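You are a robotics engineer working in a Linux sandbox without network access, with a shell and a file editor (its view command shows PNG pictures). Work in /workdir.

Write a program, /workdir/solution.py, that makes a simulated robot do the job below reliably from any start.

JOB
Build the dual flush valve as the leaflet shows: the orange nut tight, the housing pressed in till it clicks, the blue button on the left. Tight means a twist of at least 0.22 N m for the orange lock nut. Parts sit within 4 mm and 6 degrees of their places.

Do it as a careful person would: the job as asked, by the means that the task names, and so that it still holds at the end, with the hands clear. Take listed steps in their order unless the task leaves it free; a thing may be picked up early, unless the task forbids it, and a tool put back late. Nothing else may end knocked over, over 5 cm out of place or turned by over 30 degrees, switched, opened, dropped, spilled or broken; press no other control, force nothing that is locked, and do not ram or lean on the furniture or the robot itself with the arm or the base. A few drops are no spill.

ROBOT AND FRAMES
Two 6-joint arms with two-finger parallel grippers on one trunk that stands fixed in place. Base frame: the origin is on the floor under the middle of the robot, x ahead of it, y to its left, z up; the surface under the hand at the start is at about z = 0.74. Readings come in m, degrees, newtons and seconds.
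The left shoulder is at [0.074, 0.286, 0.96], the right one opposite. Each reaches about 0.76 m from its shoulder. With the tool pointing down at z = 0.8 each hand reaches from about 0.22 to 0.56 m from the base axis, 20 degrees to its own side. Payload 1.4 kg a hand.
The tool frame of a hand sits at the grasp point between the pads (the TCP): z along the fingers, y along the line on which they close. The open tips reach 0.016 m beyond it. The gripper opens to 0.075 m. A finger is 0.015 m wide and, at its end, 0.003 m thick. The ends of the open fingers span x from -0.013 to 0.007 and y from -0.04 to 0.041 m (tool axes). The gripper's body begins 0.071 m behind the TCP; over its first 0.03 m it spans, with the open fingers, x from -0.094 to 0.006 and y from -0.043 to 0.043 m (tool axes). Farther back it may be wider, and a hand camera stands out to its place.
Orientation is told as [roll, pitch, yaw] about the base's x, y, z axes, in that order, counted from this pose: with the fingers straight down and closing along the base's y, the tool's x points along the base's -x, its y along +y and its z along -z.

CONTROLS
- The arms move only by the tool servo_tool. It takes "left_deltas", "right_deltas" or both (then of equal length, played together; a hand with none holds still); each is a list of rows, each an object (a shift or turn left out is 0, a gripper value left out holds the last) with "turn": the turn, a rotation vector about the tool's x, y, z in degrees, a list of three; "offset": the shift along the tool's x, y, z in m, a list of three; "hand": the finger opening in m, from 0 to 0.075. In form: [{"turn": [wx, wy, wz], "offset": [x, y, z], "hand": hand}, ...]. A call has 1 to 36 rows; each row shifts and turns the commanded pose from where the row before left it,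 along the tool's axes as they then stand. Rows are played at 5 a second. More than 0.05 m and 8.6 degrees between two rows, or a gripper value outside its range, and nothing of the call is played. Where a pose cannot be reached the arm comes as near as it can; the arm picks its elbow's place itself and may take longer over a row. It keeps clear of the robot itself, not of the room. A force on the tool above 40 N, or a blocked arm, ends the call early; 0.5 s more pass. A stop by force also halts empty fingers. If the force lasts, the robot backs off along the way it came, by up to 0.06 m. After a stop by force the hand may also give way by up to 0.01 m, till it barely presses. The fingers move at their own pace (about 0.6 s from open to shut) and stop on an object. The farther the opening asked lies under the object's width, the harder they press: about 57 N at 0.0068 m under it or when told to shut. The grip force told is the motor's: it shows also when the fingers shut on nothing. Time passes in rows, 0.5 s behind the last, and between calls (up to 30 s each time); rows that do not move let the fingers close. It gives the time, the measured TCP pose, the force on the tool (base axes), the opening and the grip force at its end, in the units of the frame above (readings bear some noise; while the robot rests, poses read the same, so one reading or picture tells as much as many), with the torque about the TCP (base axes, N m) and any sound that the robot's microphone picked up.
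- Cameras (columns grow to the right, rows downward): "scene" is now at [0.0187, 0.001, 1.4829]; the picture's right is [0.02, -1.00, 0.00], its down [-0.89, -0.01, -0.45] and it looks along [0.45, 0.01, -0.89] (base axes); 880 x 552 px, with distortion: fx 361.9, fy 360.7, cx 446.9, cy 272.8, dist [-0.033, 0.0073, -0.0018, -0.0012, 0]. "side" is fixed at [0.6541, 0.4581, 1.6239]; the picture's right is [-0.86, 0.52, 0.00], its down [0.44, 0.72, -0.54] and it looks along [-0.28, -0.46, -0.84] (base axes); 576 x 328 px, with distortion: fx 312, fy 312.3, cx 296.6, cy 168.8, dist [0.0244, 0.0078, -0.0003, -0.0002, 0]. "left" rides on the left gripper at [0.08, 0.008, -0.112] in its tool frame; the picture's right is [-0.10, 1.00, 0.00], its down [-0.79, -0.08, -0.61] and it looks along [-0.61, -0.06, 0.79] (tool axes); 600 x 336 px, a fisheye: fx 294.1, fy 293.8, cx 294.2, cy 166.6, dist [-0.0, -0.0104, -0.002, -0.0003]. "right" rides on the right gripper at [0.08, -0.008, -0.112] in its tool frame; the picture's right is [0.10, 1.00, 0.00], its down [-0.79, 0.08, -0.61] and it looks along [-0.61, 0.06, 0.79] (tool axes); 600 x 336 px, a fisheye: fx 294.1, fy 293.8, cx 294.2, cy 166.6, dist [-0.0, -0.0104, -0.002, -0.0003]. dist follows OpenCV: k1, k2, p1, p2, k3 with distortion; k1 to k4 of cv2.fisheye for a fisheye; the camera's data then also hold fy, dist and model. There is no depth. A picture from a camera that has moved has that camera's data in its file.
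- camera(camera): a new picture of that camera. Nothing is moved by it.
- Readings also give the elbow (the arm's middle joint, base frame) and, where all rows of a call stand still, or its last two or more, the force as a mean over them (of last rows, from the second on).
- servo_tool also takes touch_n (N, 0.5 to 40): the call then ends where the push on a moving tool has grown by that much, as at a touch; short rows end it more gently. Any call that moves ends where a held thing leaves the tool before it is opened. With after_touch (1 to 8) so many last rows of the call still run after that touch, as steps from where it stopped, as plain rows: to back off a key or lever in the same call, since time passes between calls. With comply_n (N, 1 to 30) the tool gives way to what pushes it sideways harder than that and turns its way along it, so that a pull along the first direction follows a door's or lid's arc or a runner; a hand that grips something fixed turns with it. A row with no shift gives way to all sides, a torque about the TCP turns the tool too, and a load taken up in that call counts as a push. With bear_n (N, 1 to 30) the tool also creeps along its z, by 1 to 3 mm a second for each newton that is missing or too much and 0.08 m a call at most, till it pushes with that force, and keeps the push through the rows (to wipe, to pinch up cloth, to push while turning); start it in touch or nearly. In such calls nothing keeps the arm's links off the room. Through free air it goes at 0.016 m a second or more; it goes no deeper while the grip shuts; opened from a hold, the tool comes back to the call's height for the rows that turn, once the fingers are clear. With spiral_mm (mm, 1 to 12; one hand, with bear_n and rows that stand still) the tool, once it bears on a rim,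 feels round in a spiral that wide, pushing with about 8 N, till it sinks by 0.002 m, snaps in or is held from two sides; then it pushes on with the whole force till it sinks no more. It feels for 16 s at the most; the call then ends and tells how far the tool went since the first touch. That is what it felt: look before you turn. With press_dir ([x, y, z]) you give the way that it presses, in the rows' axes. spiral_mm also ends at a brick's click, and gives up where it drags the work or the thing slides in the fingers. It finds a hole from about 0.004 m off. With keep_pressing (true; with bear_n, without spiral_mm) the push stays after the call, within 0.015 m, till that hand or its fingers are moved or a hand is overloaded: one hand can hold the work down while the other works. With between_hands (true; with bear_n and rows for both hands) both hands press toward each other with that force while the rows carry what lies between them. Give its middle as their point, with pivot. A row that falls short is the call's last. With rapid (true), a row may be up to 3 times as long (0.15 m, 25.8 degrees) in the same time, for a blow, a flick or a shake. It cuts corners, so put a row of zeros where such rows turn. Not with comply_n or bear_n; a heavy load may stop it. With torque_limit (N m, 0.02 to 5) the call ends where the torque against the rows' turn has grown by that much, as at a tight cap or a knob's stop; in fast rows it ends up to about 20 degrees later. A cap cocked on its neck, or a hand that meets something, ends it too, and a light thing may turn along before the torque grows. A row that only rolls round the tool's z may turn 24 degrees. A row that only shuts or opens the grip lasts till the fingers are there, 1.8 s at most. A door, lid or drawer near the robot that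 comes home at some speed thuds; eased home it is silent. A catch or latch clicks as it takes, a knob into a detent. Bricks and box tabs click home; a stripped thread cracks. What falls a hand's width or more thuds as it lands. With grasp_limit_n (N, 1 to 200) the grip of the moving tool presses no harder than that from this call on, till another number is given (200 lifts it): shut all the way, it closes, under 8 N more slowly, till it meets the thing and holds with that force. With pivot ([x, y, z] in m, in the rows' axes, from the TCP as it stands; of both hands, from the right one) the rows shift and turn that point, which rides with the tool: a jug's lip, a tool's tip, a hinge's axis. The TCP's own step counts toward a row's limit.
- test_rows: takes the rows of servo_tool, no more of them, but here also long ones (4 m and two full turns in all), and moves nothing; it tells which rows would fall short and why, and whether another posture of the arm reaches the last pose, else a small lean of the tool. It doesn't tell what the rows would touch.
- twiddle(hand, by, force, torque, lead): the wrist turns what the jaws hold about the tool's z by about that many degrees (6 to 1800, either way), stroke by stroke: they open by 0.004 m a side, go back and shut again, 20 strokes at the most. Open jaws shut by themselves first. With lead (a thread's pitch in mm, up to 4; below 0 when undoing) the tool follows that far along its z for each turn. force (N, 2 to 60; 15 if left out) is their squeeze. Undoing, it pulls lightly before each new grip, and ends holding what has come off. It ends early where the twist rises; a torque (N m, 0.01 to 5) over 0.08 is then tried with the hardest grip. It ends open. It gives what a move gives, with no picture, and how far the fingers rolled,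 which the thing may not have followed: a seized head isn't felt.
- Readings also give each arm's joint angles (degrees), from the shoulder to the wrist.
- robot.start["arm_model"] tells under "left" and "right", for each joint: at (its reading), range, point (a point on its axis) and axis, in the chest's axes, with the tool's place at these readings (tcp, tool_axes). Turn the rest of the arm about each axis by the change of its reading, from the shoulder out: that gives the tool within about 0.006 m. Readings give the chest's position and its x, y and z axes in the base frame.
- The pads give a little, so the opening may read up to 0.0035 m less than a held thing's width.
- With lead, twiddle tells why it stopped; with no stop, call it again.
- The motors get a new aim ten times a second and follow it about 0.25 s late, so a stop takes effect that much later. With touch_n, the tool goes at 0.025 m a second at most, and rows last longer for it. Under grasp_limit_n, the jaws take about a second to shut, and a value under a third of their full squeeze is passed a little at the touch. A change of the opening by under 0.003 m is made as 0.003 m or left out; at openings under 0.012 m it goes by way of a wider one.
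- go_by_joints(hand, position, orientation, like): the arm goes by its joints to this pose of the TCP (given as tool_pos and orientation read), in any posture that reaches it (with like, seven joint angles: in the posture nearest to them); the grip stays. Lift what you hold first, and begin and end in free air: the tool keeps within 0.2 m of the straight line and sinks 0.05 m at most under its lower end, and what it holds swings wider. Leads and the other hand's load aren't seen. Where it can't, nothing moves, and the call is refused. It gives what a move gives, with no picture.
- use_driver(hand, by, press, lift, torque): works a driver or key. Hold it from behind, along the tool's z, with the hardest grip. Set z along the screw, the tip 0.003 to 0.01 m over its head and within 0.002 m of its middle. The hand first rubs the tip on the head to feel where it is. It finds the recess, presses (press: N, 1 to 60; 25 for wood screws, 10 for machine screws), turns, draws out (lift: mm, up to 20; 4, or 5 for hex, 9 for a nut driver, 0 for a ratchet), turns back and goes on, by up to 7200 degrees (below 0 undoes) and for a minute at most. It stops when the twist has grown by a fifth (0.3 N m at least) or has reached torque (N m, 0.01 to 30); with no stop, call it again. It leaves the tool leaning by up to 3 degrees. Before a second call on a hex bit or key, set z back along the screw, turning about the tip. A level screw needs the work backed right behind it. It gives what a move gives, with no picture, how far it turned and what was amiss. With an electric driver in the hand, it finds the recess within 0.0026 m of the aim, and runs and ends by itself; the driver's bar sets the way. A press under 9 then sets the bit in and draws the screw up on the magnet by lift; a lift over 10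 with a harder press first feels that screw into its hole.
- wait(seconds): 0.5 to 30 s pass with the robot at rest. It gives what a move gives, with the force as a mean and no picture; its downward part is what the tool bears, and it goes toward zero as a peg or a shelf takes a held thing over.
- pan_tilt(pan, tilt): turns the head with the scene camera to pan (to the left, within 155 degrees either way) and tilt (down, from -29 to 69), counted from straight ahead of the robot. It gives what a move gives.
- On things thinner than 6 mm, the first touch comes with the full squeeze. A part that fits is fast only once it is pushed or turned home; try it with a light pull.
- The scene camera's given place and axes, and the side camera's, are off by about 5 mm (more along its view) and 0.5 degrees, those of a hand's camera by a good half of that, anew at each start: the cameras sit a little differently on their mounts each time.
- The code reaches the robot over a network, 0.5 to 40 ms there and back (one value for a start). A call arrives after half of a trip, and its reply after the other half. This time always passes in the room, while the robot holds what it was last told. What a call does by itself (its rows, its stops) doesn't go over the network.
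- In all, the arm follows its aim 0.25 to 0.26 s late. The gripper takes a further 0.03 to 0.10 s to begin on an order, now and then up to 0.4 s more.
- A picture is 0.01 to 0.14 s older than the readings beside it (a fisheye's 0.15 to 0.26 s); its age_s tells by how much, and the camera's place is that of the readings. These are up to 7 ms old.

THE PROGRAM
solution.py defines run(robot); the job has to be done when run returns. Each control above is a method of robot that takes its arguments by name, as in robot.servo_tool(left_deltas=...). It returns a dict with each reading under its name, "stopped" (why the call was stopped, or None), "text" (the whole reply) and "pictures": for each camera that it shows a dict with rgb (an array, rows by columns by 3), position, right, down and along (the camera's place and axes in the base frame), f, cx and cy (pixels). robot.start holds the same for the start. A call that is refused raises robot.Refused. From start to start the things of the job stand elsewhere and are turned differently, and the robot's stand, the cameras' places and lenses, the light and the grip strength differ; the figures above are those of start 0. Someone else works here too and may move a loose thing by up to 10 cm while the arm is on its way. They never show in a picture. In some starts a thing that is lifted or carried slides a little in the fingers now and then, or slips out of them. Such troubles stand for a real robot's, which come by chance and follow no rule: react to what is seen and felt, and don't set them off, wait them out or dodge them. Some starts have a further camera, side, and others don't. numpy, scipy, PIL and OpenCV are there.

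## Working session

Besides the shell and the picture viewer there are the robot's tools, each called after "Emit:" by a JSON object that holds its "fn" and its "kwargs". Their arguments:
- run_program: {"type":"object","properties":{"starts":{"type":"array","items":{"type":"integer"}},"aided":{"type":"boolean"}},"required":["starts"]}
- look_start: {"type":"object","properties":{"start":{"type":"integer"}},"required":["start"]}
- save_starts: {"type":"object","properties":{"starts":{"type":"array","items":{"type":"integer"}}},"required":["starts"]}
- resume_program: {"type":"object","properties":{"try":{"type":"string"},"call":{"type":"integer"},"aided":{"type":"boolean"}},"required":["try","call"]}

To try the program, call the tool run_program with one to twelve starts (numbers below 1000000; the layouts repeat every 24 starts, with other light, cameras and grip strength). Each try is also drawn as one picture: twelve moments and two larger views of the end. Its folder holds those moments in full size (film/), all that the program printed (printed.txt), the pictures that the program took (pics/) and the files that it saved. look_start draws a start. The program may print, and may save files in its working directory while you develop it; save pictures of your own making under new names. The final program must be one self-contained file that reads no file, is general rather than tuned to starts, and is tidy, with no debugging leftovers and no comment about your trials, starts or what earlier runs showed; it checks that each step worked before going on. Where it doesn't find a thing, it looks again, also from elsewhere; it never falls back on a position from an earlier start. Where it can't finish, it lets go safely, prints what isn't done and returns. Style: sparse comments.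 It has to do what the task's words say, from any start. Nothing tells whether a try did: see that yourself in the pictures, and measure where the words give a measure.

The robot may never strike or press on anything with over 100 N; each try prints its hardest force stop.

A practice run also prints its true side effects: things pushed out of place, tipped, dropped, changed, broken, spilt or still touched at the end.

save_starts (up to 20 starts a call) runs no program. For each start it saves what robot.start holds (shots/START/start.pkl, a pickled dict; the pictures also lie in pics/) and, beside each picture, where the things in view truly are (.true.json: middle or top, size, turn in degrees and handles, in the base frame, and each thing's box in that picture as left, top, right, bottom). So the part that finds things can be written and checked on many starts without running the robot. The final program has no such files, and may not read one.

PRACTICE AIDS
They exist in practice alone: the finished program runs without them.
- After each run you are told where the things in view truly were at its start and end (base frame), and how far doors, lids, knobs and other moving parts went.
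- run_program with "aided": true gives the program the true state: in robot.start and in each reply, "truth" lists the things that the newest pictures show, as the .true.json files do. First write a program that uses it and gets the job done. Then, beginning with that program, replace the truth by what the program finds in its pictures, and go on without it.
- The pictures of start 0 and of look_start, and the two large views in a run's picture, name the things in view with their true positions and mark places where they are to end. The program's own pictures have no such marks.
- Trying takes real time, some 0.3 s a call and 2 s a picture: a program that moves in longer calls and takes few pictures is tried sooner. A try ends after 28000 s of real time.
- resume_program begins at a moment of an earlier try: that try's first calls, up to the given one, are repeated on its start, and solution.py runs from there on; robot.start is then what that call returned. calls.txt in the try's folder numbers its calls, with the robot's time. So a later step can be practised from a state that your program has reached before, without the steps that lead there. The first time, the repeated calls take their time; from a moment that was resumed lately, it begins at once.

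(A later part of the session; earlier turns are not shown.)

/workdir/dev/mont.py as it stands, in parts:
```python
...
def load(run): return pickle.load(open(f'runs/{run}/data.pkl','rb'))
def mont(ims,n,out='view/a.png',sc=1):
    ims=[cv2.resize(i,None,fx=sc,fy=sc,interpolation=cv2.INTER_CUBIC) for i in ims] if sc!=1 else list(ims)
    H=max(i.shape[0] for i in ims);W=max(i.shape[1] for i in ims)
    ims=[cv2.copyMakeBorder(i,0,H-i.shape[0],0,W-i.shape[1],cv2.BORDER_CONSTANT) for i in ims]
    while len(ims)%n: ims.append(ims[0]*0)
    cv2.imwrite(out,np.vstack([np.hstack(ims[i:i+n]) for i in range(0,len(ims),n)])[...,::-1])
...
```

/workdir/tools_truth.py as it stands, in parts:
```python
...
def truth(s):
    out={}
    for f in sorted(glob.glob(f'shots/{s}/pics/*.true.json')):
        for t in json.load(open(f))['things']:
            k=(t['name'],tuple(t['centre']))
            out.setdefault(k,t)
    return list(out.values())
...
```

```bash
cd /workdir && cat dev/base.py dev/vis.py dev/mont.py dev/fit_dims.py tools_truth.py
```

```text
import numpy as np, cv2, pickle, time
from scipy.spatial.transform import Rotation as Rot
np.set_printoptions(precision=4,suppress=True,linewidth=200)
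R0=np.diag([-1.,1.,-1.])
def ori2R(o): return Rot.from_euler('xyz',o,degrees=True).as_matrix()@R0
def R2ori(R): return Rot.from_matrix(R@R0.T).as_euler('xyz',degrees=True)
class Bot:
    verbose=False
    def __init__(s,robot):
        s.r=robot; s.last=robot.start; s.log=[]; s.shots=[]
        s.cmd={h:s.pose(h) for h in('left','right')}
    def pose(s,h): return np.array(s.last[h+'_tool_pos']),ori2R(s.last[h+'_orientation'])
    def rows(s,p0,R0_,p,R,step=0.03,ang=8.):
        rv=Rot.from_matrix(R0_.T@R).as_rotvec()
        n=int(max(1,np.ceil(np.linalg.norm(p-p0)/step),np.ceil(np.degrees(np.linalg.norm(rv))/ang)))
        out=[];Rk=R0_
        for i in range(n):
            out.append({'offset':[float(v) for v in Rk.T@(p-p0)/n],'turn':[float(v) for v in np.degrees(rv/n)]})
            Rk=Rk@Rot.from_rotvec(rv/n).as_matrix()
        return out
    def call(s,h,rows,**k):
        r=s.r.servo_tool(**{h+'_deltas':rows},**k); s.last=r
        s.log.append((h,rows,k,{a:b for a,b in r.items() if a!='pictures'}))
        return r
    def go(s,h,p,o,frm='cmd',hand=None,step=0.03,**k):
        p=np.array(p,float);R=ori2R(o) if np.ndim(o)==1 else o
        q=ik(h,p,R)
        if q is None or q[2]<28 or abs(q[3])>87 or abs(q[5])>116: print('UNREACH',p,q); return None
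        p0,Ra=s.cmd[h] if frm=='cmd' else s.pose(h)
        rows=s.rows(p0,Ra,p,R,step)
        if hand is not None: rows[0]['hand']=hand
        r=s.call(h,rows,**k); s.cmd[h]=(p,R)
        q,Q=s.pose(h)
        if s.verbose or r['stopped'] or 'reach' in r['text']: print(h,'go',p,R2ori(R).round(1),'err mm',((q-p)*1e3).round(1),np.degrees(Rot.from_matrix(Q@R.T).as_rotvec()).round(1),'F',r[h+'_contact_force'],r['stopped'],list(r.get('pictures',{})),r['clock'])
        return r
    def shot(s,c,tag=''):
        r=s.r.camera(camera=c)
        s.shots.append({'cam':c,'tag':tag,'pic':r['pictures'][c],'read':{a:b for a,b in s.last.items() if a!='pictures'},'r':{a:b for a,b in r.items() if a!='pictures'}})
        return r
    def save(s): pickle.dump({'log':s.log,'shots':s.shots,'start':s.r.start},open('data.pkl','wb'))
def ik(h,p,R):
    sg=1 if h=='left' else -1
    W=p-0.044*R[:,0]-0.1663*R[:,2]-np.array([0.06,0.3*sg,0.96])
    az=np.arctan2(W[1],W[0]); e=np.array([np.cos(az),np.sin(az),0]); n=np.array([-e[1],e[0],0])
    z=R[:,2]; d=z-n*(z@n); d/=np.linalg.norm(d)
    K=W-0.074*d; r=K@e-0.02; hh=K[2]; D=np.hypot(r,hh)
    c=(D*D-0.264**2-0.25224**2)/(2*0.264*0.25224)
    if abs(c)>1: return None
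    b=np.arccos(c); q2=np.arctan2(r,hh)-np.arctan2(0.25224*np.sin(b),0.264+0.25224*c); q3=b+np.radians(13.76)
    q4=np.arctan2(d@e,d[2])%(2*np.pi)-q2-q3
    u=np.cross(n,d); q5=np.arctan2(z@d,-sg*(z@n))
    q6=sg*np.arctan2(-R[:,0]@np.cross(z,u),R[:,0]@u)
    return np.degrees([-sg*az,q2,q3,q4,q5,q6])
def fk(h,q):
    sg=1 if h=='left' else -1
    P=np.array([[0.06,0.3*sg,0],[0.08,0.3*sg,0],[0.08,0.3*sg,0.264],[0.02,0.3*sg,0.509],[0.02,0.3*sg,0.583],[0.02,0.3*sg,0.583]])+[0,0,0.96]
    A=np.array([[0,0,-sg],[0,1,0],[0,1,0],[0,1,0],[-sg,0,0],[0,1,0]],float)
    p=P[5]+[0.044,-0.1663*sg,0]; R=np.array([[1,0,0],[0,0,-sg],[0,sg,0]],float)
    for i in range(5,-1,-1):
        Q=Rot.from_rotvec(A[i]*np.radians(q[i])).as_matrix(); p=P[i]+Q@(p-P[i]); R=Q@R
    return p,R
def joints(r,h): return np.delete(np.array(r[h+'_joint angles']),2)
import sys,glob,pickle,json,time
sys.path+=['/workdir/dev','/workdir']
from mont import *
for _f in sorted(glob.glob('/workdir/src/[a-z]_*.py')): exec(compile(open(_f).read(),_f,'exec'))
np.set_printoptions(precision=2,suppress=True,linewidth=200)
def draw(terms,x,sc=3,crop=None,gam=0.7):
    pic=terms[0].picture
    im=(255*(np.asarray(pic.data['rgb'])/255.)**gam).astype(np.uint8)
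    im=cv2.resize(im,None,fx=sc,fy=sc,interpolation=cv2.INTER_CUBIC)
    for k,t in enumerate(terms):
        if not t.sample(x): continue
        for u,v in t.pixels: cv2.circle(im,(int(((u+.5)*sc-.5)*16),int(((v+.5)*sc-.5)*16)),int(9 if sc>2 else 6),[(0,255,255),(255,0,255),(255,255,0),(0,255,0)][k%4],-1,cv2.LINE_AA,4)
    if crop is not None:
        u,v,w,h=crop; u=int(np.clip(u-w//2,0,im.shape[1]/sc-w)*sc); v=int(np.clip(v-h//2,0,im.shape[0]/sc-h)*sc)
        im=im[v:v+int(h*sc),u:u+int(w*sc)]
    return im
def read_pose(r,h): return pose(r[h+'_tool_pos'],Rotation.from_euler('xyz',r[h+'_orientation'],degrees=True).as_matrix()@DOWN)
class DimTerm(Term):
    def __init__(s,pic,make,place,cols,dcols,**k):
        Term.__init__(s,pic,None,place,**k); s.make=make; s.cols=cols; s.dcols=dcols
    def sample(s,x):
        s.shape=s.make(x); n=Term.sample(s,x); s.eye=inv(s.place(x))[:3,3]
        if n:
            o=s.shape.outline(s.eye)[:,:3]; s.n=len(o); s.idx=np.linalg.norm(s.points[:,None]-o[None],axis=2).argmin(1)
        return n
    def slopes(s,x,basis):
        J=np.zeros((len(s.points),basis.shape[1]))
        for j,b in enumerate(basis.T):
            i=np.flatnonzero(b)[0]
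            if i in s.dcols:
                for e in (1e-3,-1e-3):
                    o=s.make(x+e*b).outline(s.eye)
                    if len(o)==s.n: break
                P=apply(s.place(x+e*b),o[s.idx,:3])
            elif i in s.cols: e=1e-3; P=apply(s.place(x+e*b),s.points)
            else: continue
            J[:,j]=((s.picture.project(P)-s.pixels)*s.normal).sum(1)/e
        return J
def mount0(h):
    s=SIDE[h]; u,_,vt=np.linalg.svd(np.array([[-.0974*s,-.7868,-.6095],[.9953,-.077*s,-.0598*s],[0,-.6124,.7906]]))
    return pose([.0799,.0079*s,-.1111],u@vt)
import sys,pickle,cv2,numpy as np
def load(run): return pickle.load(open(f'runs/{run}/data.pkl','rb'))
def mont(ims,n,out='view/a.png',sc=1):
    ims=[cv2.resize(i,None,fx=sc,fy=sc,interpolation=cv2.INTER_CUBIC) for i in ims] if sc!=1 else list(ims)
    H=max(i.shape[0] for i in ims);W=max(i.shape[1] for i in ims)
    ims=[cv2.copyMakeBorder(i,0,H-i.shape[0],0,W-i.shape[1],cv2.BORDER_CONSTANT) for i in ims]
    while len(ims)%n: ims.append(ims[0]*0)
    cv2.imwrite(out,np.vstack([np.hstack(ims[i:i+n]) for i in range(0,len(ims),n)])[...,::-1])
def grid(im,x0,y0,x1,y1,sc=3,gam=0.6,st=20):
    c=im[y0:y1,x0:x1]; c=(255*(c/255.)**gam).astype(np.uint8)
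    c=cv2.resize(c,None,fx=sc,fy=sc,interpolation=cv2.INTER_CUBIC)
    for x in range(-(-x0//st)*st,x1,st):
        X=int((x-x0+.5)*sc); cv2.putText(c,str(x),(X-12,12),0,0.4,(0,255,255),1)
        for y in range(-(-y0//st)*st,y1,st): cv2.circle(c,(X,int((y-y0+.5)*sc)),1,(0,255,255),-1)
    for y in range(-(-y0//st)*st,y1,st): cv2.putText(c,str(y),(0,int((y-y0+.5)*sc)+4),0,0.4,(0,255,255),1)
    return c
exec(open('dev/vis.py').read())
YEL=-unit(np.array([1,.8,-1.8]))
D=dict(pz=10,sx=-48,sw=4,sl=25,wx=25,wy=54,wz=16,cR=23.5,cr=18,cz=34,pR=6,pt=68.5,ptr=4.5,ky=43,kR=9.5,kr=6.5,kz=32,bz=0,bx=-20,bX=150,bY=390,px=55,py=75,
 sR=18,sh=4,sr=11.5,sb=7,sz=15, tR=10,tb=7,tF=14,tf=3,tz=80, gR=17.5,gb=11,gz=20,lR=17.5,lb=11,lz=30, nR=29,nb=21.5,nz=19, aR=21,ab=19,az=82,ah=8,aF=25,af=4,
 eR=6,ez=126,er=4,et=136,hR=11,hz=14,oR=13,oz=26,ob=3.5,ox=85,oy1=-110,oy2=-165, rx=56,ry=16,rz=11,rh=43,rr=4.5,rsx=20,rsy=10, ux=30,uy=17,uz=24,uix=27.5,uiy=14, bh=11.5,bz0=26,bz1=48,bs=3,bd=7,gd=4)
K=list(D); fixed={'bz':.01,'px':.05,'py':.05,'bX':.3,'bY':.5}
class P:
    def __init__(s,x): s.__dict__.update({k:D[k]+x[i] for i,k in enumerate(K)})
def outlet(p):
    s=Shape().rect(p.px,p.py,p.pz,step=4).box(p.px,p.py,0,p.pz).rect(p.sw,p.sl,p.pz,(p.sx,0),YEL).rect(p.wx,p.wy,p.wz,trim=3,step=3).box(p.wx,p.wy,p.pz,p.wz)
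    s.circle(p.cR,p.cz).circle(p.cr,p.cz).wall(p.cR,p.wz+2,p.cz).tube(p.cR,p.wz,p.cz,p.cr).wall(p.pR,p.cz-4,p.pt-1).tube(p.pR,20,p.pt).circle(p.ptr,70)
    for k in(-1,1): s.circle(p.kR,p.kz,(0,k*p.ky)).circle(p.kr,p.kz-1,(0,k*p.ky),BRIGHT).wall(p.kR,p.wz+2,p.kz,(0,k*p.ky)).tube(p.kR,p.wz,p.kz,p.kr+1,(0,k*p.ky))
    return s
def board(p):
    s=Shape().rect(p.bX,p.bY,p.bz,(p.bx,0),BRIGHT,8)
    for y in(p.oy1,p.oy2): s.circle(p.oR,p.oz,(p.ox,y)).circle(p.ob,p.oz,(p.ox,y),BRIGHT).wall(p.oR,2,p.oz,(p.ox,y)).tube(p.oR,0,p.oz,0,(p.ox,y))
    return s
def ring(R,b,z): return Shape().circle(R,z).circle(b,z).circle(R,0).wall(R,0,z).tube(R,0,z,b)
mk={'red valve seal':lambda p:Shape().circle(p.sR,0).circle(p.sR,p.sh).circle(p.sr,p.sz).circle(p.sb,p.sz).wall(p.sr,p.sh,p.sz).tube(p.sR,0,p.sh).tube(p.sr,0,p.sz,p.sb),
'overflow tube':lambda p:Shape().circle(p.tF,p.tf).circle(p.tR,p.tz).circle(p.tb,p.tz).wall(p.tR,p.tf,p.tz).tube(p.tF,0,p.tf).tube(p.tR,0,p.tz,p.tb),
'green valve float':lambda p:ring(p.gR,p.gb,p.gz),'blue valve float':lambda p:ring(p.lR,p.lb,p.lz),'orange lock nut':lambda p:ring(p.nR,p.nb,p.nz),
'float cage':lambda p:Shape().circle(p.aR,p.az).circle(p.ab,p.az).circle(p.aR,p.az-p.ah).wall(p.aR,10,p.az).tube(p.aR,p.az-p.ah,p.az,p.ab).circle(p.aF,0).circle(p.aF,p.af).tube(p.aF,0,p.af,19),
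'bridge leg':lambda p:Shape().wall(p.eR,p.hz,p.ez).circle(p.eR,p.ez).wall(p.er,p.ez,p.et).circle(p.er-.5,p.et).tube(p.eR,0,p.ez).tube(p.er-.5,0,p.et).circle(p.hR,p.hz).wall(p.hR,1,p.hz).tube(p.hR,0,p.hz),
'valve bridge':lambda p:Shape().rect(p.rx,p.ry,p.rz,trim=3).rect(p.rsx,p.rsy,p.rz,hint=BRIGHT).circle(p.rr,p.rz,(p.rh,0),BRIGHT).circle(p.rr,p.rz,(-p.rh,0),BRIGHT),
'button housing':lambda p:Shape().rect(p.ux,p.uy,p.uz,trim=2,hint=-BRIGHT).rect(p.uix,p.uiy,p.uz,hint=BRIGHT)}
def button(p,d):
    s=Shape().rect(p.bh,p.bh,p.bz1).rect(p.bh,p.bh,p.bz0).box(p.bh,p.bh,p.bz0,p.bz1).circle(d,48,hint=-BRIGHT).wall(p.bs,2,p.bz0)
    for a in(-1,1):
        for b in(-1,1): s.line((a*p.bh,b*p.bh,p.bz0+1),(a*p.bh,b*p.bh,p.bz1-1),(a,b,0))
    return s
mk['blue push button']=lambda p:button(p,p.bd); mk['green push button']=lambda p:button(p,p.gd)
pre={'red valve seal':'s','overflow tube':'t','green valve float':'g','blue valve float':'l','orange lock nut':'n','float cage':'a','bridge leg':'eh','valve bridge':'r','button housing':'u','blue push button':'b','green push button':'bg'}
from tools_truth import truth
things=[t for t in truth(9) if t['name'] in mk]
S=[s for r in('006_start9','004_start9') for s in load(r)['shots'] if s['tag'] not in('leaf','grip')]
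MOUNT={'left':nudge(mount0('left'),np.array([.61*MM,-.7*MM,.28*MM,0,0,0])),'right':nudge(mount0('right'),np.array([-1.24*MM,.55*MM,4.89*MM,-.49*DEG,0,0]))}
O=upright([.41,-.07,.749]); ND=len(K); NO=ND+3*len(things)
sp=np.r_[[fixed.get(k,2.) for k in K],np.tile([.6*MM,.6*MM,.7*DEG],len(things)),np.tile([6*MM]*3+[3*DEG]*3,len(S))]
x=np.zeros(len(sp))
try: x,K0,D0=pickle.load(open('dev/dims.pkl','rb')); assert len(x)==len(sp); x[:ND]+=[D0[k]-D[k] for k in K]; FRESH=False
except Exception: x=np.zeros(len(sp)); FRESH=True
OV=eval(sys.argv[1]) if len(sys.argv)>1 else {}
for k,v in OV.items(): x[K.index(k)]=v-D[k]
def obj(j,x):
    t=things[j]; d=x[ND+3*j:ND+3*j+3]; return upright([t['centre'][0]+d[0],t['centre'][1]+d[1],.749],t['yaw']*DEG+d[2])
per=[]
for i,s in enumerate(S):
    pic=Picture(s['pic']); h=s['cam']; tool=read_pose(s['read'],h); c=NO+6*i
    cam=lambda x,tool=tool,h=h,c=c:nudge(tool,x[c:c+6])@MOUNT[h]
    p0=P(x); scr={'g':(gripper_solid(.075),lambda x,h=h:inv(MOUNT[h]),1.5*MM),'o':(outlet(p0),lambda x,cam=cam:inv(cam(x))@O,1*MM)}
    for j,t in enumerate(things): scr[j]=(mk[t['name']](p0),lambda x,cam=cam,j=j:inv(cam(x))@obj(j,x),1*MM)
    cols=set(range(c,c+6)); dc=lambda pr:{n for n,k in enumerate(K) if k[0] in pr}
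    ts=[DimTerm(pic,lambda x:outlet(P(x)),scr['o'][1],cols,dc('pswck'),screens=[v for k,v in scr.items() if k!='o']),DimTerm(pic,lambda x:board(P(x)),scr['o'][1],cols,dc('bo'),screens=list(scr.values()))]
    for j,t in enumerate(things):
        if np.linalg.norm(scr[j][1](x)[:3,3])>.33 or (i==30 and 'green p' in t['name']): continue
        ts.append(DimTerm(pic,lambda x,t=t:mk[t['name']](P(x)),scr[j][1],cols|set(range(ND+3*j,ND+3*j+3)),dc(pre[t['name']]),screens=[v for k,v in scr.items() if k!=j]))
    per.append(ts)
    if FRESH or len(sys.argv)>2:
        def fix(t):
            full=lambda y:np.r_[x[:c],y,x[c+6:]]
            return Term(pic,t.make(x),lambda y:t.place(full(y)),[(a,lambda y,b=b:b(full(y)),g) for a,b,g in t.screens])
        f=Fit([fix(t) for t in ts],sp[c:c+6],300); x[c:c+6]=f.x
        print(i,h,s['tag'],f.x/([MM]*3+[DEG]*3),round(f.support,2))
f=Fit(sum(per,[]),sp,0,x); x=f.x; print(f.support)
sd=np.sqrt(np.diag(f.cov))
print(' '.join(f'{k}={D[k]+x[i]:.1f}'+('?' if sd[i]>.4 else '') for i,k in enumerate(K)))
pickle.dump((x,K,D),open('dev/dims.pkl','wb'))
pickle.dump([(s['cam'],s['read'],x[NO+6*i:NO+6*i+6],f.cov[NO+6*i:NO+6*i+6,NO+6*i:NO+6*i+6]) for i,s in enumerate(S)],open('dev/err9.pkl','wb'))
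for i in range(len(S)): cv2.imwrite(f'view/d{i}.png',draw(per[i],x,3)[...,::-1])
import json,glob,sys
def truth(s):
    out={}
    for f in sorted(glob.glob(f'shots/{s}/pics/*.true.json')):
        for t in json.load(open(f))['things']:
            k=(t['name'],tuple(t['centre']))
            out.setdefault(k,t)
    return list(out.values())
if __name__=='__main__':
    T={s:truth(s) for s in range(24)}
    names=sorted({t['name'] for s in T for t in T[s]})
    for n in names:
        print(n)
        for s in T:
            print('  ',s,' | '.join(f"{t['centre']} y{t['yaw']} t{t['tilt']} z{t['foot_top_z']} {t['size'] if s<2 else ''} {[k for k in t if k not in ('name','centre','size','yaw','tilt','foot_top_z','box')] or ''}" for t in T[s] if t['name']==n))
```

```bash
cd /workdir && ls runs/004_start9 runs/006_start9 runs/004_start9/pics | head -80; ls view; cat shots/9/pics/000_scene.true.json | head -c 3500; python -c "
import pickle
d=pickle.load(open('shots/9/start.pkl','rb'))
print([k for k in d]); print(d['text'][:1500]); print(d['arm_model'])"
```

```text
runs/004_start9:
calls.txt
data.pkl
film
film.png
pics
printed.txt
solution.py

runs/004_start9/pics:
000_left.json
000_left.png
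000_right.json
000_right.png
000_scene.json
000_scene.png
000_side.json
000_side.png
005_left.json
005_left.png
007_left.json
007_left.png
009_left.json
009_left.png
015_right.json
015_right.png
018_right.json
018_right.png
021_right.json
021_right.png
024_right.json
024_right.png
026_right.json
026_right.png
029_right.json
029_right.png
031_right.json
031_right.png

runs/006_start9:
calls.txt
data.pkl
film
film.png
pics
printed.txt
solution.py
a.png
b.png
d0.png
d1.png
d10.png
d11.png
d12.png
d13.png
d14.png
d15.png
d16.png
d17.png
d18.png
d19.png
d2.png
d20.png
d21.png
d22.png
d23.png
d24.png
d25.png
d26.png
d27.png
d28.png
d29.png
d3.png
d30.png
d31.png
d32.png
d33.png
d34.png
d35.png
d4.png
d5.png
d6.png
d7.png
d8.png
d9.png
m0.png
m1.png
{"time_s": 0.0, "things": [{"name": "red valve seal", "centre": [0.316, -0.092, 0.756], "size": [0.036, 0.034, 0.015], "yaw": -19.0, "tilt": 0, "foot_top_z": [0.749, 0.764], "box": [430, 317, 459, 338]}, {"name": "overflow tube", "centre": [0.261, -0.18, 0.789], "size": [0.028, 0.027, 0.08], "yaw": -58.0, "tilt": 0, "foot_top_z": [0.749, 0.829], "box": [383, 300, 408, 374]}, {"name": "green valve float", "centre": [0.267, 0.128, 0.759], "size": [0.035, 0.033, 0.02], "yaw": -102.0, "tilt": 0, "foot_top_z": [0.749, 0.769], "box": [400, 249, 423, 269]}, {"name": "blue valve float", "centre": [0.294, 0.067, 0.764], "size": [0.035, 0.033, 0.03], "yaw": -100.0, "tilt": 0, "foot_top_z": [0.749, 0.779], "box": [417, 258, 441, 286]}, {"name": "float cage", "centre": [0.381, 0.256, 0.79], "size": [0.05, 0.048, 0.082], "yaw": -118.0, "tilt": 0, "foot_top_z": [0.749, 0.831], "box": [468, 187, 497, 242]}, {"name": "bridge leg", "centre": [0.475, -0.31, 0.817], "size": [0.012, 0.012, 0.136], "yaw": -90.0, "tilt": 0, "foot_top_z": [0.749, 0.885],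 "box": [603, 308, 627, 427]}, {"name": "bridge leg", "centre": [0.475, -0.37, 0.817], "size": [0.012, 0.012, 0.136], "yaw": -90.0, "tilt": 0, "foot_top_z": [0.749, 0.885], "box": [616, 339, 643, 466]}, {"name": "valve bridge", "centre": [0.418, -0.265, 0.754], "size": [0.112, 0.032, 0.011], "yaw": 81.0, "tilt": 0, "foot_top_z": [0.749, 0.76], "box": [525, 372, 561, 442]}, {"name": "blue push button", "centre": [0.528, -0.131, 0.773], "size": [0.023, 0.023, 0.048], "yaw": 94.0, "tilt": 0, "foot_top_z": [0.749, 0.797], "box": [612, 307, 637, 331]}, {"name": "green push button", "centre": [0.528, -0.201, 0.773], "size": [0.023, 0.023, 0.048], "yaw": 147.0, "tilt": 0, "foot_top_z": [0.749, 0.797], "box": [625, 333, 652, 362]}, {"name": "orange lock nut", "centre": [0.479, 0.236, 0.758], "size": [0.058, 0.058, 0.019], "yaw": 139.0, "tilt": 0, "foot_top_z": [0.749, 0.768], "box": [525, 224, 560, 247]}, {"name": "button housing", "centre": [0.395, -0.383, 0.761], "size": [0.06, 0.034, 0.024], "yaw": -13.0, "tilt": 0, "foot_top_z": [0.749, 0.773], "box": [499, 447, 572, 492]}, {"name": "flush valve outlet", "centre": [0.41, -0.07, 0.784], "size": [0.15, 0.11, 0.07], "yaw": -90.0, "tilt": 0, "foot_top_z": [0.749, 0.819], "box": [473, 272, 571, 350]}, {"name": "black work board", "centre": [0.39, -0.07, 0.757], "size": [0.78, 0.3, 0.035], "yaw": -90.0, "tilt": 0, "foot_top_z": [0.74, 0.775], "box": [348, 225, 730, 556]}, {"name": "valve leaflet", "centre": [0.666, 0.021, 0.873], "size": [0.42, 0.193, 0.265], "yaw": -87.0, "tilt": 0, "foot_top_z": [0.74, 1.005], "box": [591, 85, 858, 380]}]}['stopped', 'text', 'clock', 'left_tool_pos', 'left_orientation', 'left_contact_force', 'left_wrist_torque', 'left_grip_width', 'left_grasp_force', 'left_joint angles', 'left_elbow', 'right_tool_pos',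 'right_orientation', 'right_contact_force', 'right_wrist_torque', 'right_grip_width', 'right_grasp_force', 'right_joint angles', 'right_elbow', 'chest position', 'chest axes', 'pictures', 'arm_model']
clock: 0.0
left_tool_pos: [0.2699, 0.0353, 0.9721]
left_orientation: [0.0, -0.6, -0.8]
left_contact_force: [-1.2, 0.9, 0.0]
left_wrist_torque: [0.01, -0.01, -0.03]
left_grip_width: 0.075
left_grasp_force: 0.1
left_joint angles: [46.4, 20.7, 0.0, 81.7, 77.2, 90.4, 45.6]
left_elbow: [0.138, 0.2179, 1.2068]
right_tool_pos: [0.2882, -0.2687, 0.9696]
right_orientation: [0.6, 0.1, 0.1]
right_contact_force: [-0.3, -0.4, -0.4]
right_wrist_torque: [0.0, -0.02, 0.01]
right_grip_width: 0.075
right_grasp_force: 0.1
right_joint angles: [6.2, 0.5, 0.0, 106.5, 73.0, 89.4, 6.2]
right_elbow: [0.082, -0.2978, 1.2241]
chest position: [0.0001, 0.0, 0.9599]
chest axes: [[1.0, 0.0, 0.0], [0.0, 1.0, 0.0], [0.0, 0.0, 1.0]]
{'left': {'at': [46.42, 20.74, 0.0, 81.68, 77.18, 90.43, 45.58], 'range': [[-148.0, 173.0], [-88.0, 118.0], [0.0, 0.0], [2.0, 175.0], [-88.0, 88.0], [2.0, 178.0], [-118.0, 118.0]], 'point': [[0.06, 0.3, -0.0409], [0.0738, 0.2855, 0.0], [0.0738, 0.2855, 0.0], [0.1382, 0.2178, 0.2469], [0.312, 0.0351, 0.2528], [0.3396, 0.0061, 0.1791], [0.3128, 0.0347, 0.1435]], 'axis': [[0.0, 0.0, -1.0], [0.7244, 0.6893, 0.0], [0.0, 0.0, 0.0], [0.7244, 0.6893, 0.0], [0.7244, 0.6893, 0.0], [0.6893, -0.7244, 0.007], [-0.0102, -0.0001, 0.9999]], 'slides': [False, False, False, False, False, False, False], 'tcp': [0.2701, 0.0354, 0.0121], 'tool_axes': [[-0.9998, 0.0147, -0.0102], [0.0147, 0.9999, 0.0002], [0.0102, 0.0001, -0.9999]]}, 'right': {'at': [6.2, 0.49, 0.0, 106.52, 73.05, 89.39, 6.15], 'range': [[-148.0, 173.0], [-88.0, 118.0], [0.0, 0.0], [2.0, 175.0], [-88.0, 88.0], [2.0, 178.0], [-118.0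, 118.0]], 'point': [[0.06, -0.3, -0.0409], [0.0799, -0.2978, 0.0], [0.0799, -0.2978, 0.0], [0.0821, -0.2976, 0.264], [0.3325, -0.2704, 0.2497], [0.3717, -0.2661, 0.1756], [0.3323, -0.27, 0.1404]], 'axis': [[0.0, 0.0, 1.0], [-0.108, 0.9941, 0.0], [0.0, 0.0, 0.0], [-0.108, 0.9941, 0.0], [-0.108, 0.9941, 0.0], [-0.9941, -0.108, 0.001], [-0.0022, 0.0104, -0.9999]], 'slides': [False, False, False, False, False, False, False], 'tcp': [0.2881, -0.2687, 0.0095], 'tool_axes': [[-1.0, -0.0009, 0.0022], [-0.0009, 0.9999, 0.0104], [-0.0022, 0.0104, -0.9999]]}}
```

View /workdir/start0/pics/000_scene.png

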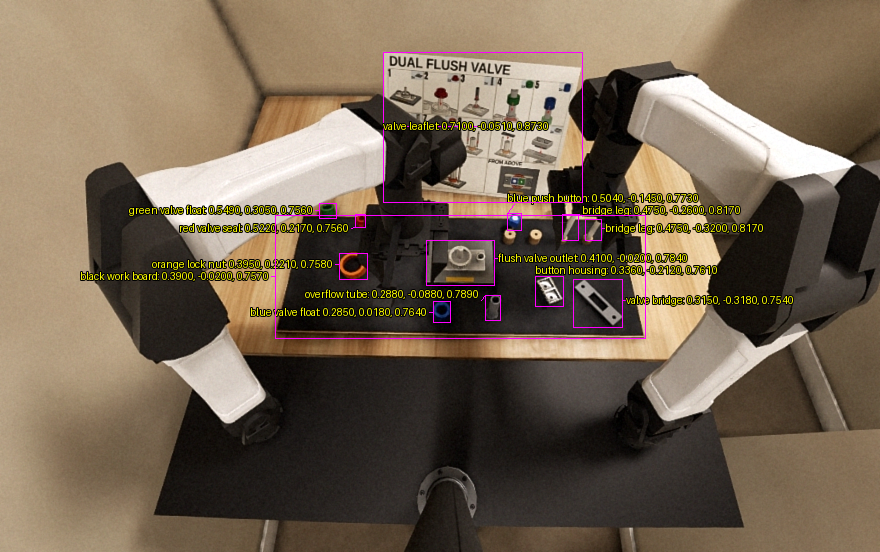

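```bash
cd /workdir && python -c "
exec(open('dev/vis.py').read())
d=load('004_start9')
print([(i,s['cam'],s['tag']) for i,s in enumerate(d['shots'])])
mont([s['pic']['rgb'][::-1,::-1] for s in d['shots'][:3]],1,sc=2)
mont([s['pic']['rgb'][::-1,::-1] for s in d['shots'][3:9]],2,out='view/b.png',sc=1.3)
d=load('006_start9')
print([(i,s['cam'],s['tag']) for i,s in enumerate(d['shots'])])
"
```

```text
[(0, 'left', 'leaf'), (1, 'left', 'leaf'), (2, 'left', 'leaf'), (3, 'right', 'leaf'), (4, 'right', 'leaf'), (5, 'right', 'out'), (6, 'right', 'out'), (7, 'right', 'out'), (8, 'right', 'out'), (9, 'right', 'out')]
[(0, 'left', 'over'), (1, 'left', 'over'), (2, 'left', 'over'), (3, 'left', 'grip'), (4, 'left', 'grip'), (5, 'left', 'grip'), (6, 'left', 'grip'), (7, 'left', 'grip'), (8, 'left', 'nut'), (9, 'left', 'nut'), (10, 'left', 'cage'), (11, 'left', 'cage'), (12, 'left', 'green'), (13, 'left', 'green'), (14, 'left', 'blue'), (15, 'left', 'blue'), (16, 'left', 'seal'), (17, 'left', 'seal'), (18, 'left', 'out'), (19, 'left', 'out'), (20, 'left', 'out'), (21, 'right', 'over'), (22, 'right', 'over'), (23, 'right', 'over'), (24, 'right', 'grip'), (25, 'right', 'grip'), (26, 'right', 'grip'), (27, 'right', 'grip'), (28, 'right', 'grip'), (29, 'right', 'out'), (30, 'right', 'out'), (31, 'right', 'tube'), (32, 'right', 'tube'), (33, 'right', 'bridge'), (34, 'right', 'bridge'), (35, 'right', 'hous'), (36, 'right', 'hous'), (37, 'right', 'leg'), (38, 'right', 'leg'), (39, 'right', 'but'), (40, 'right', 'but')]
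```

View /workdir/view/a.png

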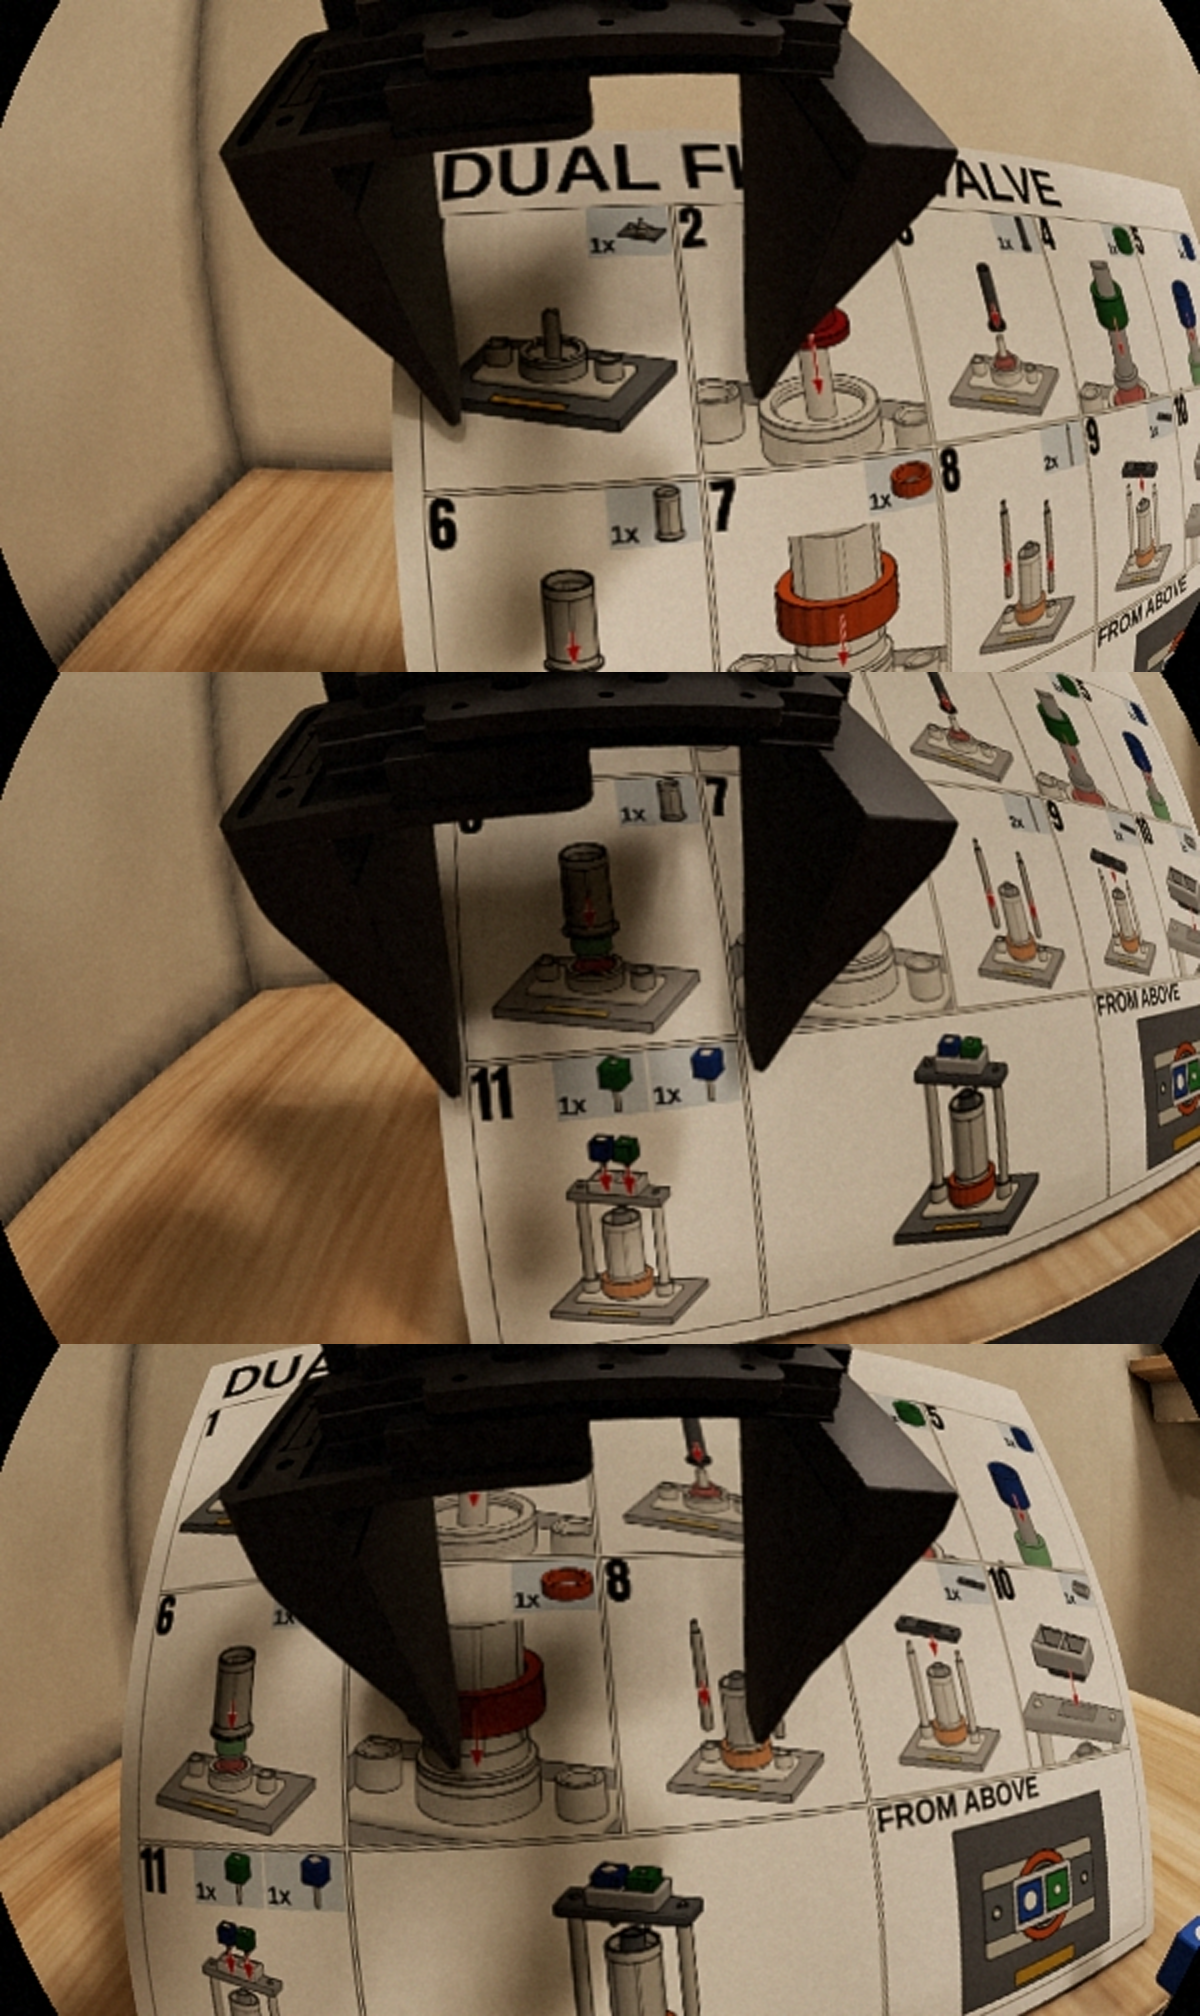

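View /workdir/view/b.png

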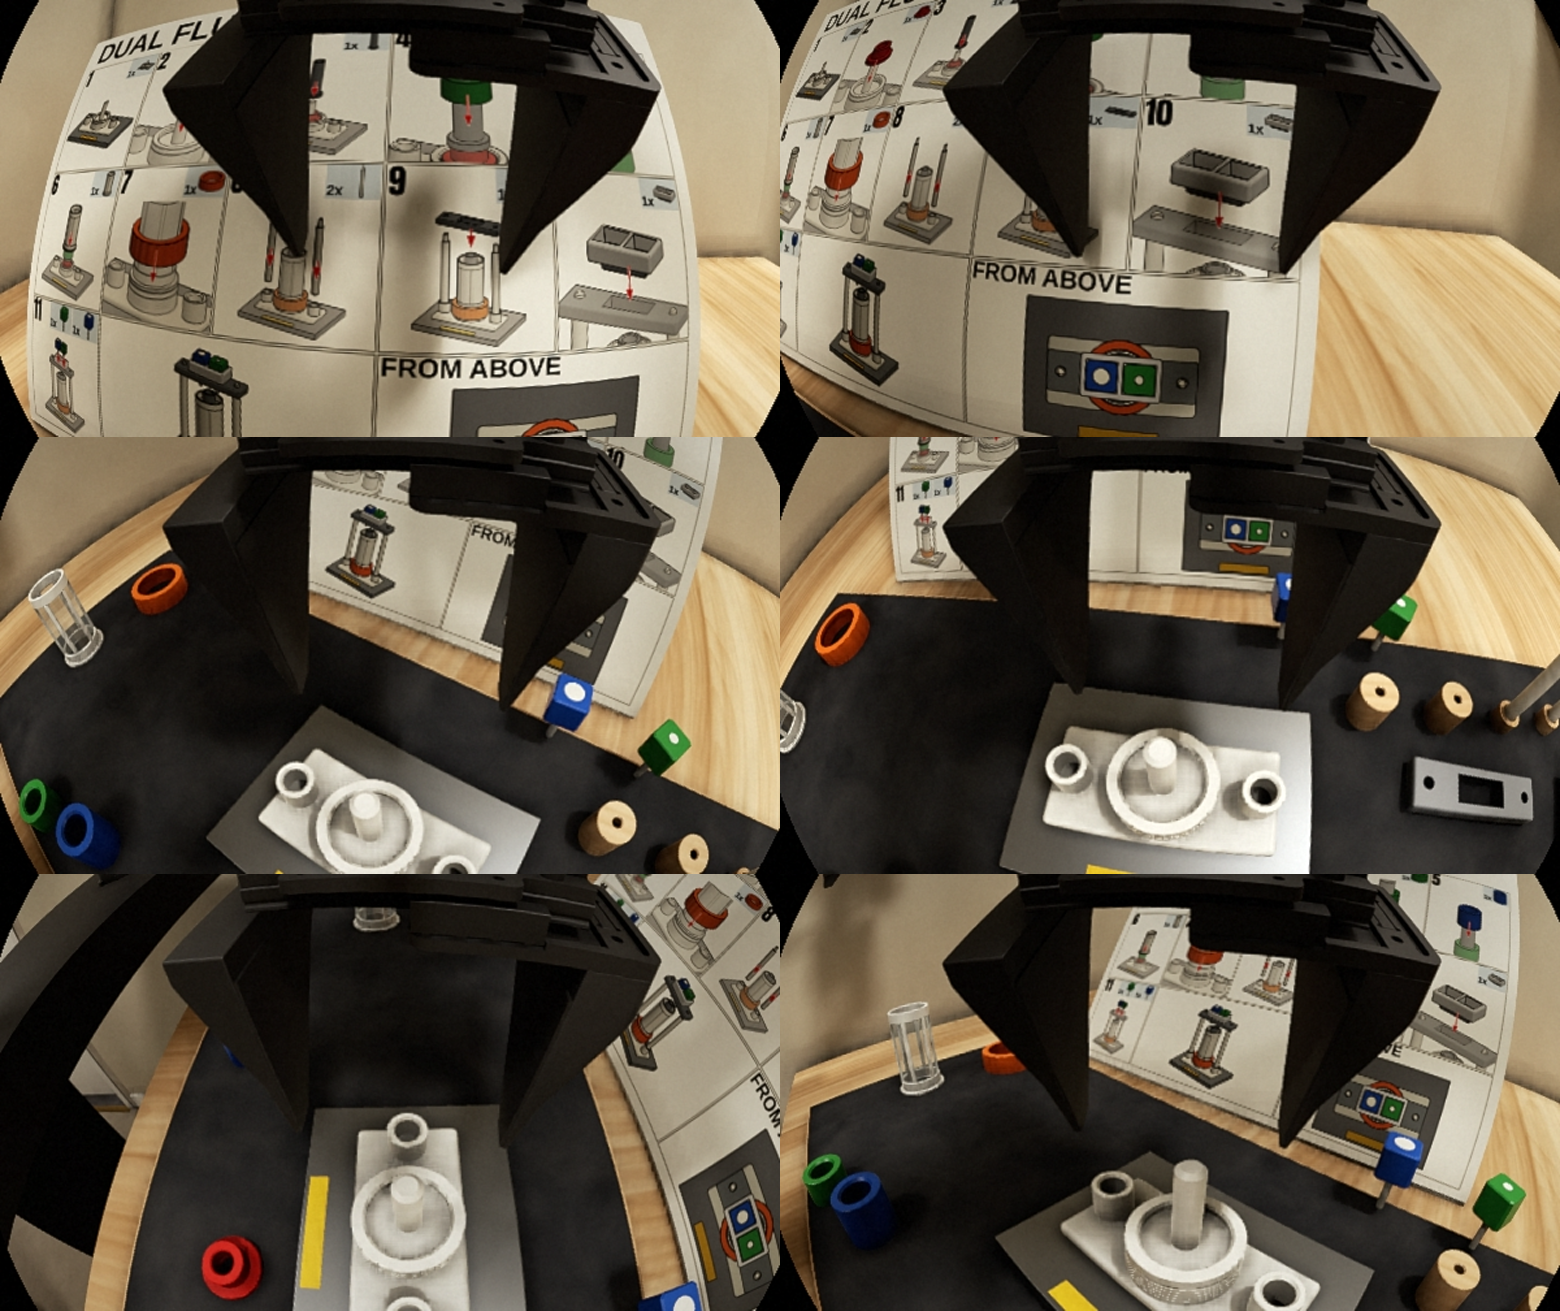

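```bash
cd /workdir && sed -n '/^def run/,$p' runs/005_start9/solution.py; head -c 5000 runs/005_start9/printed.txt; python - <<'E'
exec(open('dev/vis.py').read())
from tools_truth import truth
for s in range(24):
    T={t['name']:t for t in truth(s)}
    o=T['flush valve outlet']['centre']; L=T.get('valve leaflet')
    print(s,o[:2],'leaf',None if L is None else (np.round(np.array(L['centre'][:2])-o[:2],3),L['yaw']), 'dL %.2f dR %.2f'%(np.hypot(o[0]-.06,o[1]-.3),np.hypot(o[0]-.06,o[1]+.3)))
E
```

```text
def run(robot):
    b=Bot(robot)
    b.go('right',[0.30,-0.35,1.0],[0,0,0])
    h='left'
    b.go(h,[0.42,0.1,0.95],[0,-25,-25])
    q0=ik(h,*b.cmd[h]); qc=q0.copy(); rec=[]
    def step(dq,hold=0):
        nonlocal qc
        qc=qc+dq; p,R=fk(h,qc); rows=b.rows(*b.cmd[h],p,R)+[{}]*hold
        r=b.call(h,rows); b.cmd[h]=(p,R)
        rec.append((qc.copy(),joints(r,h),r[h+'_contact_force'],r[h+'_wrist_torque'],r['clock'],r[h+'_tool_pos'],r[h+'_orientation']))
    for i in range(4): step(0,2)
    for s in (1,-1,1):
        for i in range(14): step(s*np.full(6,0.4),2)
        for i in range(3): step(0,2)
    for j in range(6):
        for a in (5,-10,5):
            step(np.eye(6)[j]*a); step(0,2); step(0,10)
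    pickle.dump(rec,open('rec.pkl','wb'))
    b.save()
right go [ 0.3  -0.35  1.  ] [0. 0. 0.] err mm [-0.4  2.3 -2.8] [ 0.2 -0.9 -1.1] F [-5.2, 2.1, -3.1] None [] 1.2
left go [0.42 0.1  0.95] [  0. -25. -25.] err mm [-2.6  3.2 -6.2] [1.1 2.  2.3] F [6.4, -4.1, 1.1] None [] 2.9
0 [0.41, -0.02] leaf (array([ 0.3 , -0.03]), -97.0) dL 0.47 dR 0.45
1 [0.41, 0.03] leaf (array([0.27, 0.08]), -94.0) dL 0.44 dR 0.48
2 [0.51, -0.02] leaf None dL 0.55 dR 0.53
3 [0.41, -0.02] leaf (array([ 0.27, -0.06]), -91.0) dL 0.47 dR 0.45
4 [0.51, -0.07] leaf None dL 0.58 dR 0.51
5 [0.46, 0.13] leaf None dL 0.43 dR 0.59
6 [0.46, -0.07] leaf None dL 0.54 dR 0.46
7 [0.51, 0.13] leaf None dL 0.48 dR 0.62
8 [0.41, 0.08] leaf (array([ 0.27, -0.01]), -91.0) dL 0.41 dR 0.52
9 [0.41, -0.07] leaf (array([0.26, 0.09]), -87.0) dL 0.51 dR 0.42
10 [0.46, 0.08] leaf (array([0.29, 0.06]), -81.0) dL 0.46 dR 0.55
11 [0.41, 0.08] leaf (array([ 0.28, -0.06]), -91.0) dL 0.41 dR 0.52
12 [0.46, 0.03] leaf None dL 0.48 dR 0.52
13 [0.41, 0.03] leaf (array([0.26, 0.04]), -85.0) dL 0.44 dR 0.48
14 [0.41, 0.03] leaf (array([ 0.28, -0.1 ]), -94.0) dL 0.44 dR 0.48
15 [0.46, 0.08] leaf (array([0.29, 0.05]), -84.0) dL 0.46 dR 0.55
16 [0.46, -0.02] leaf None dL 0.51 dR 0.49
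17 [0.51, -0.07] leaf None dL 0.58 dR 0.51
18 [0.46, 0.13] leaf (array([ 0.28, -0.04]), -94.0) dL 0.43 dR 0.59
19 [0.51, 0.03] leaf None dL 0.52 dR 0.56Traceback (most recent call last):
  File "<stdin>", line 5, in <module>
KeyError: 'flush valve outlet'
```

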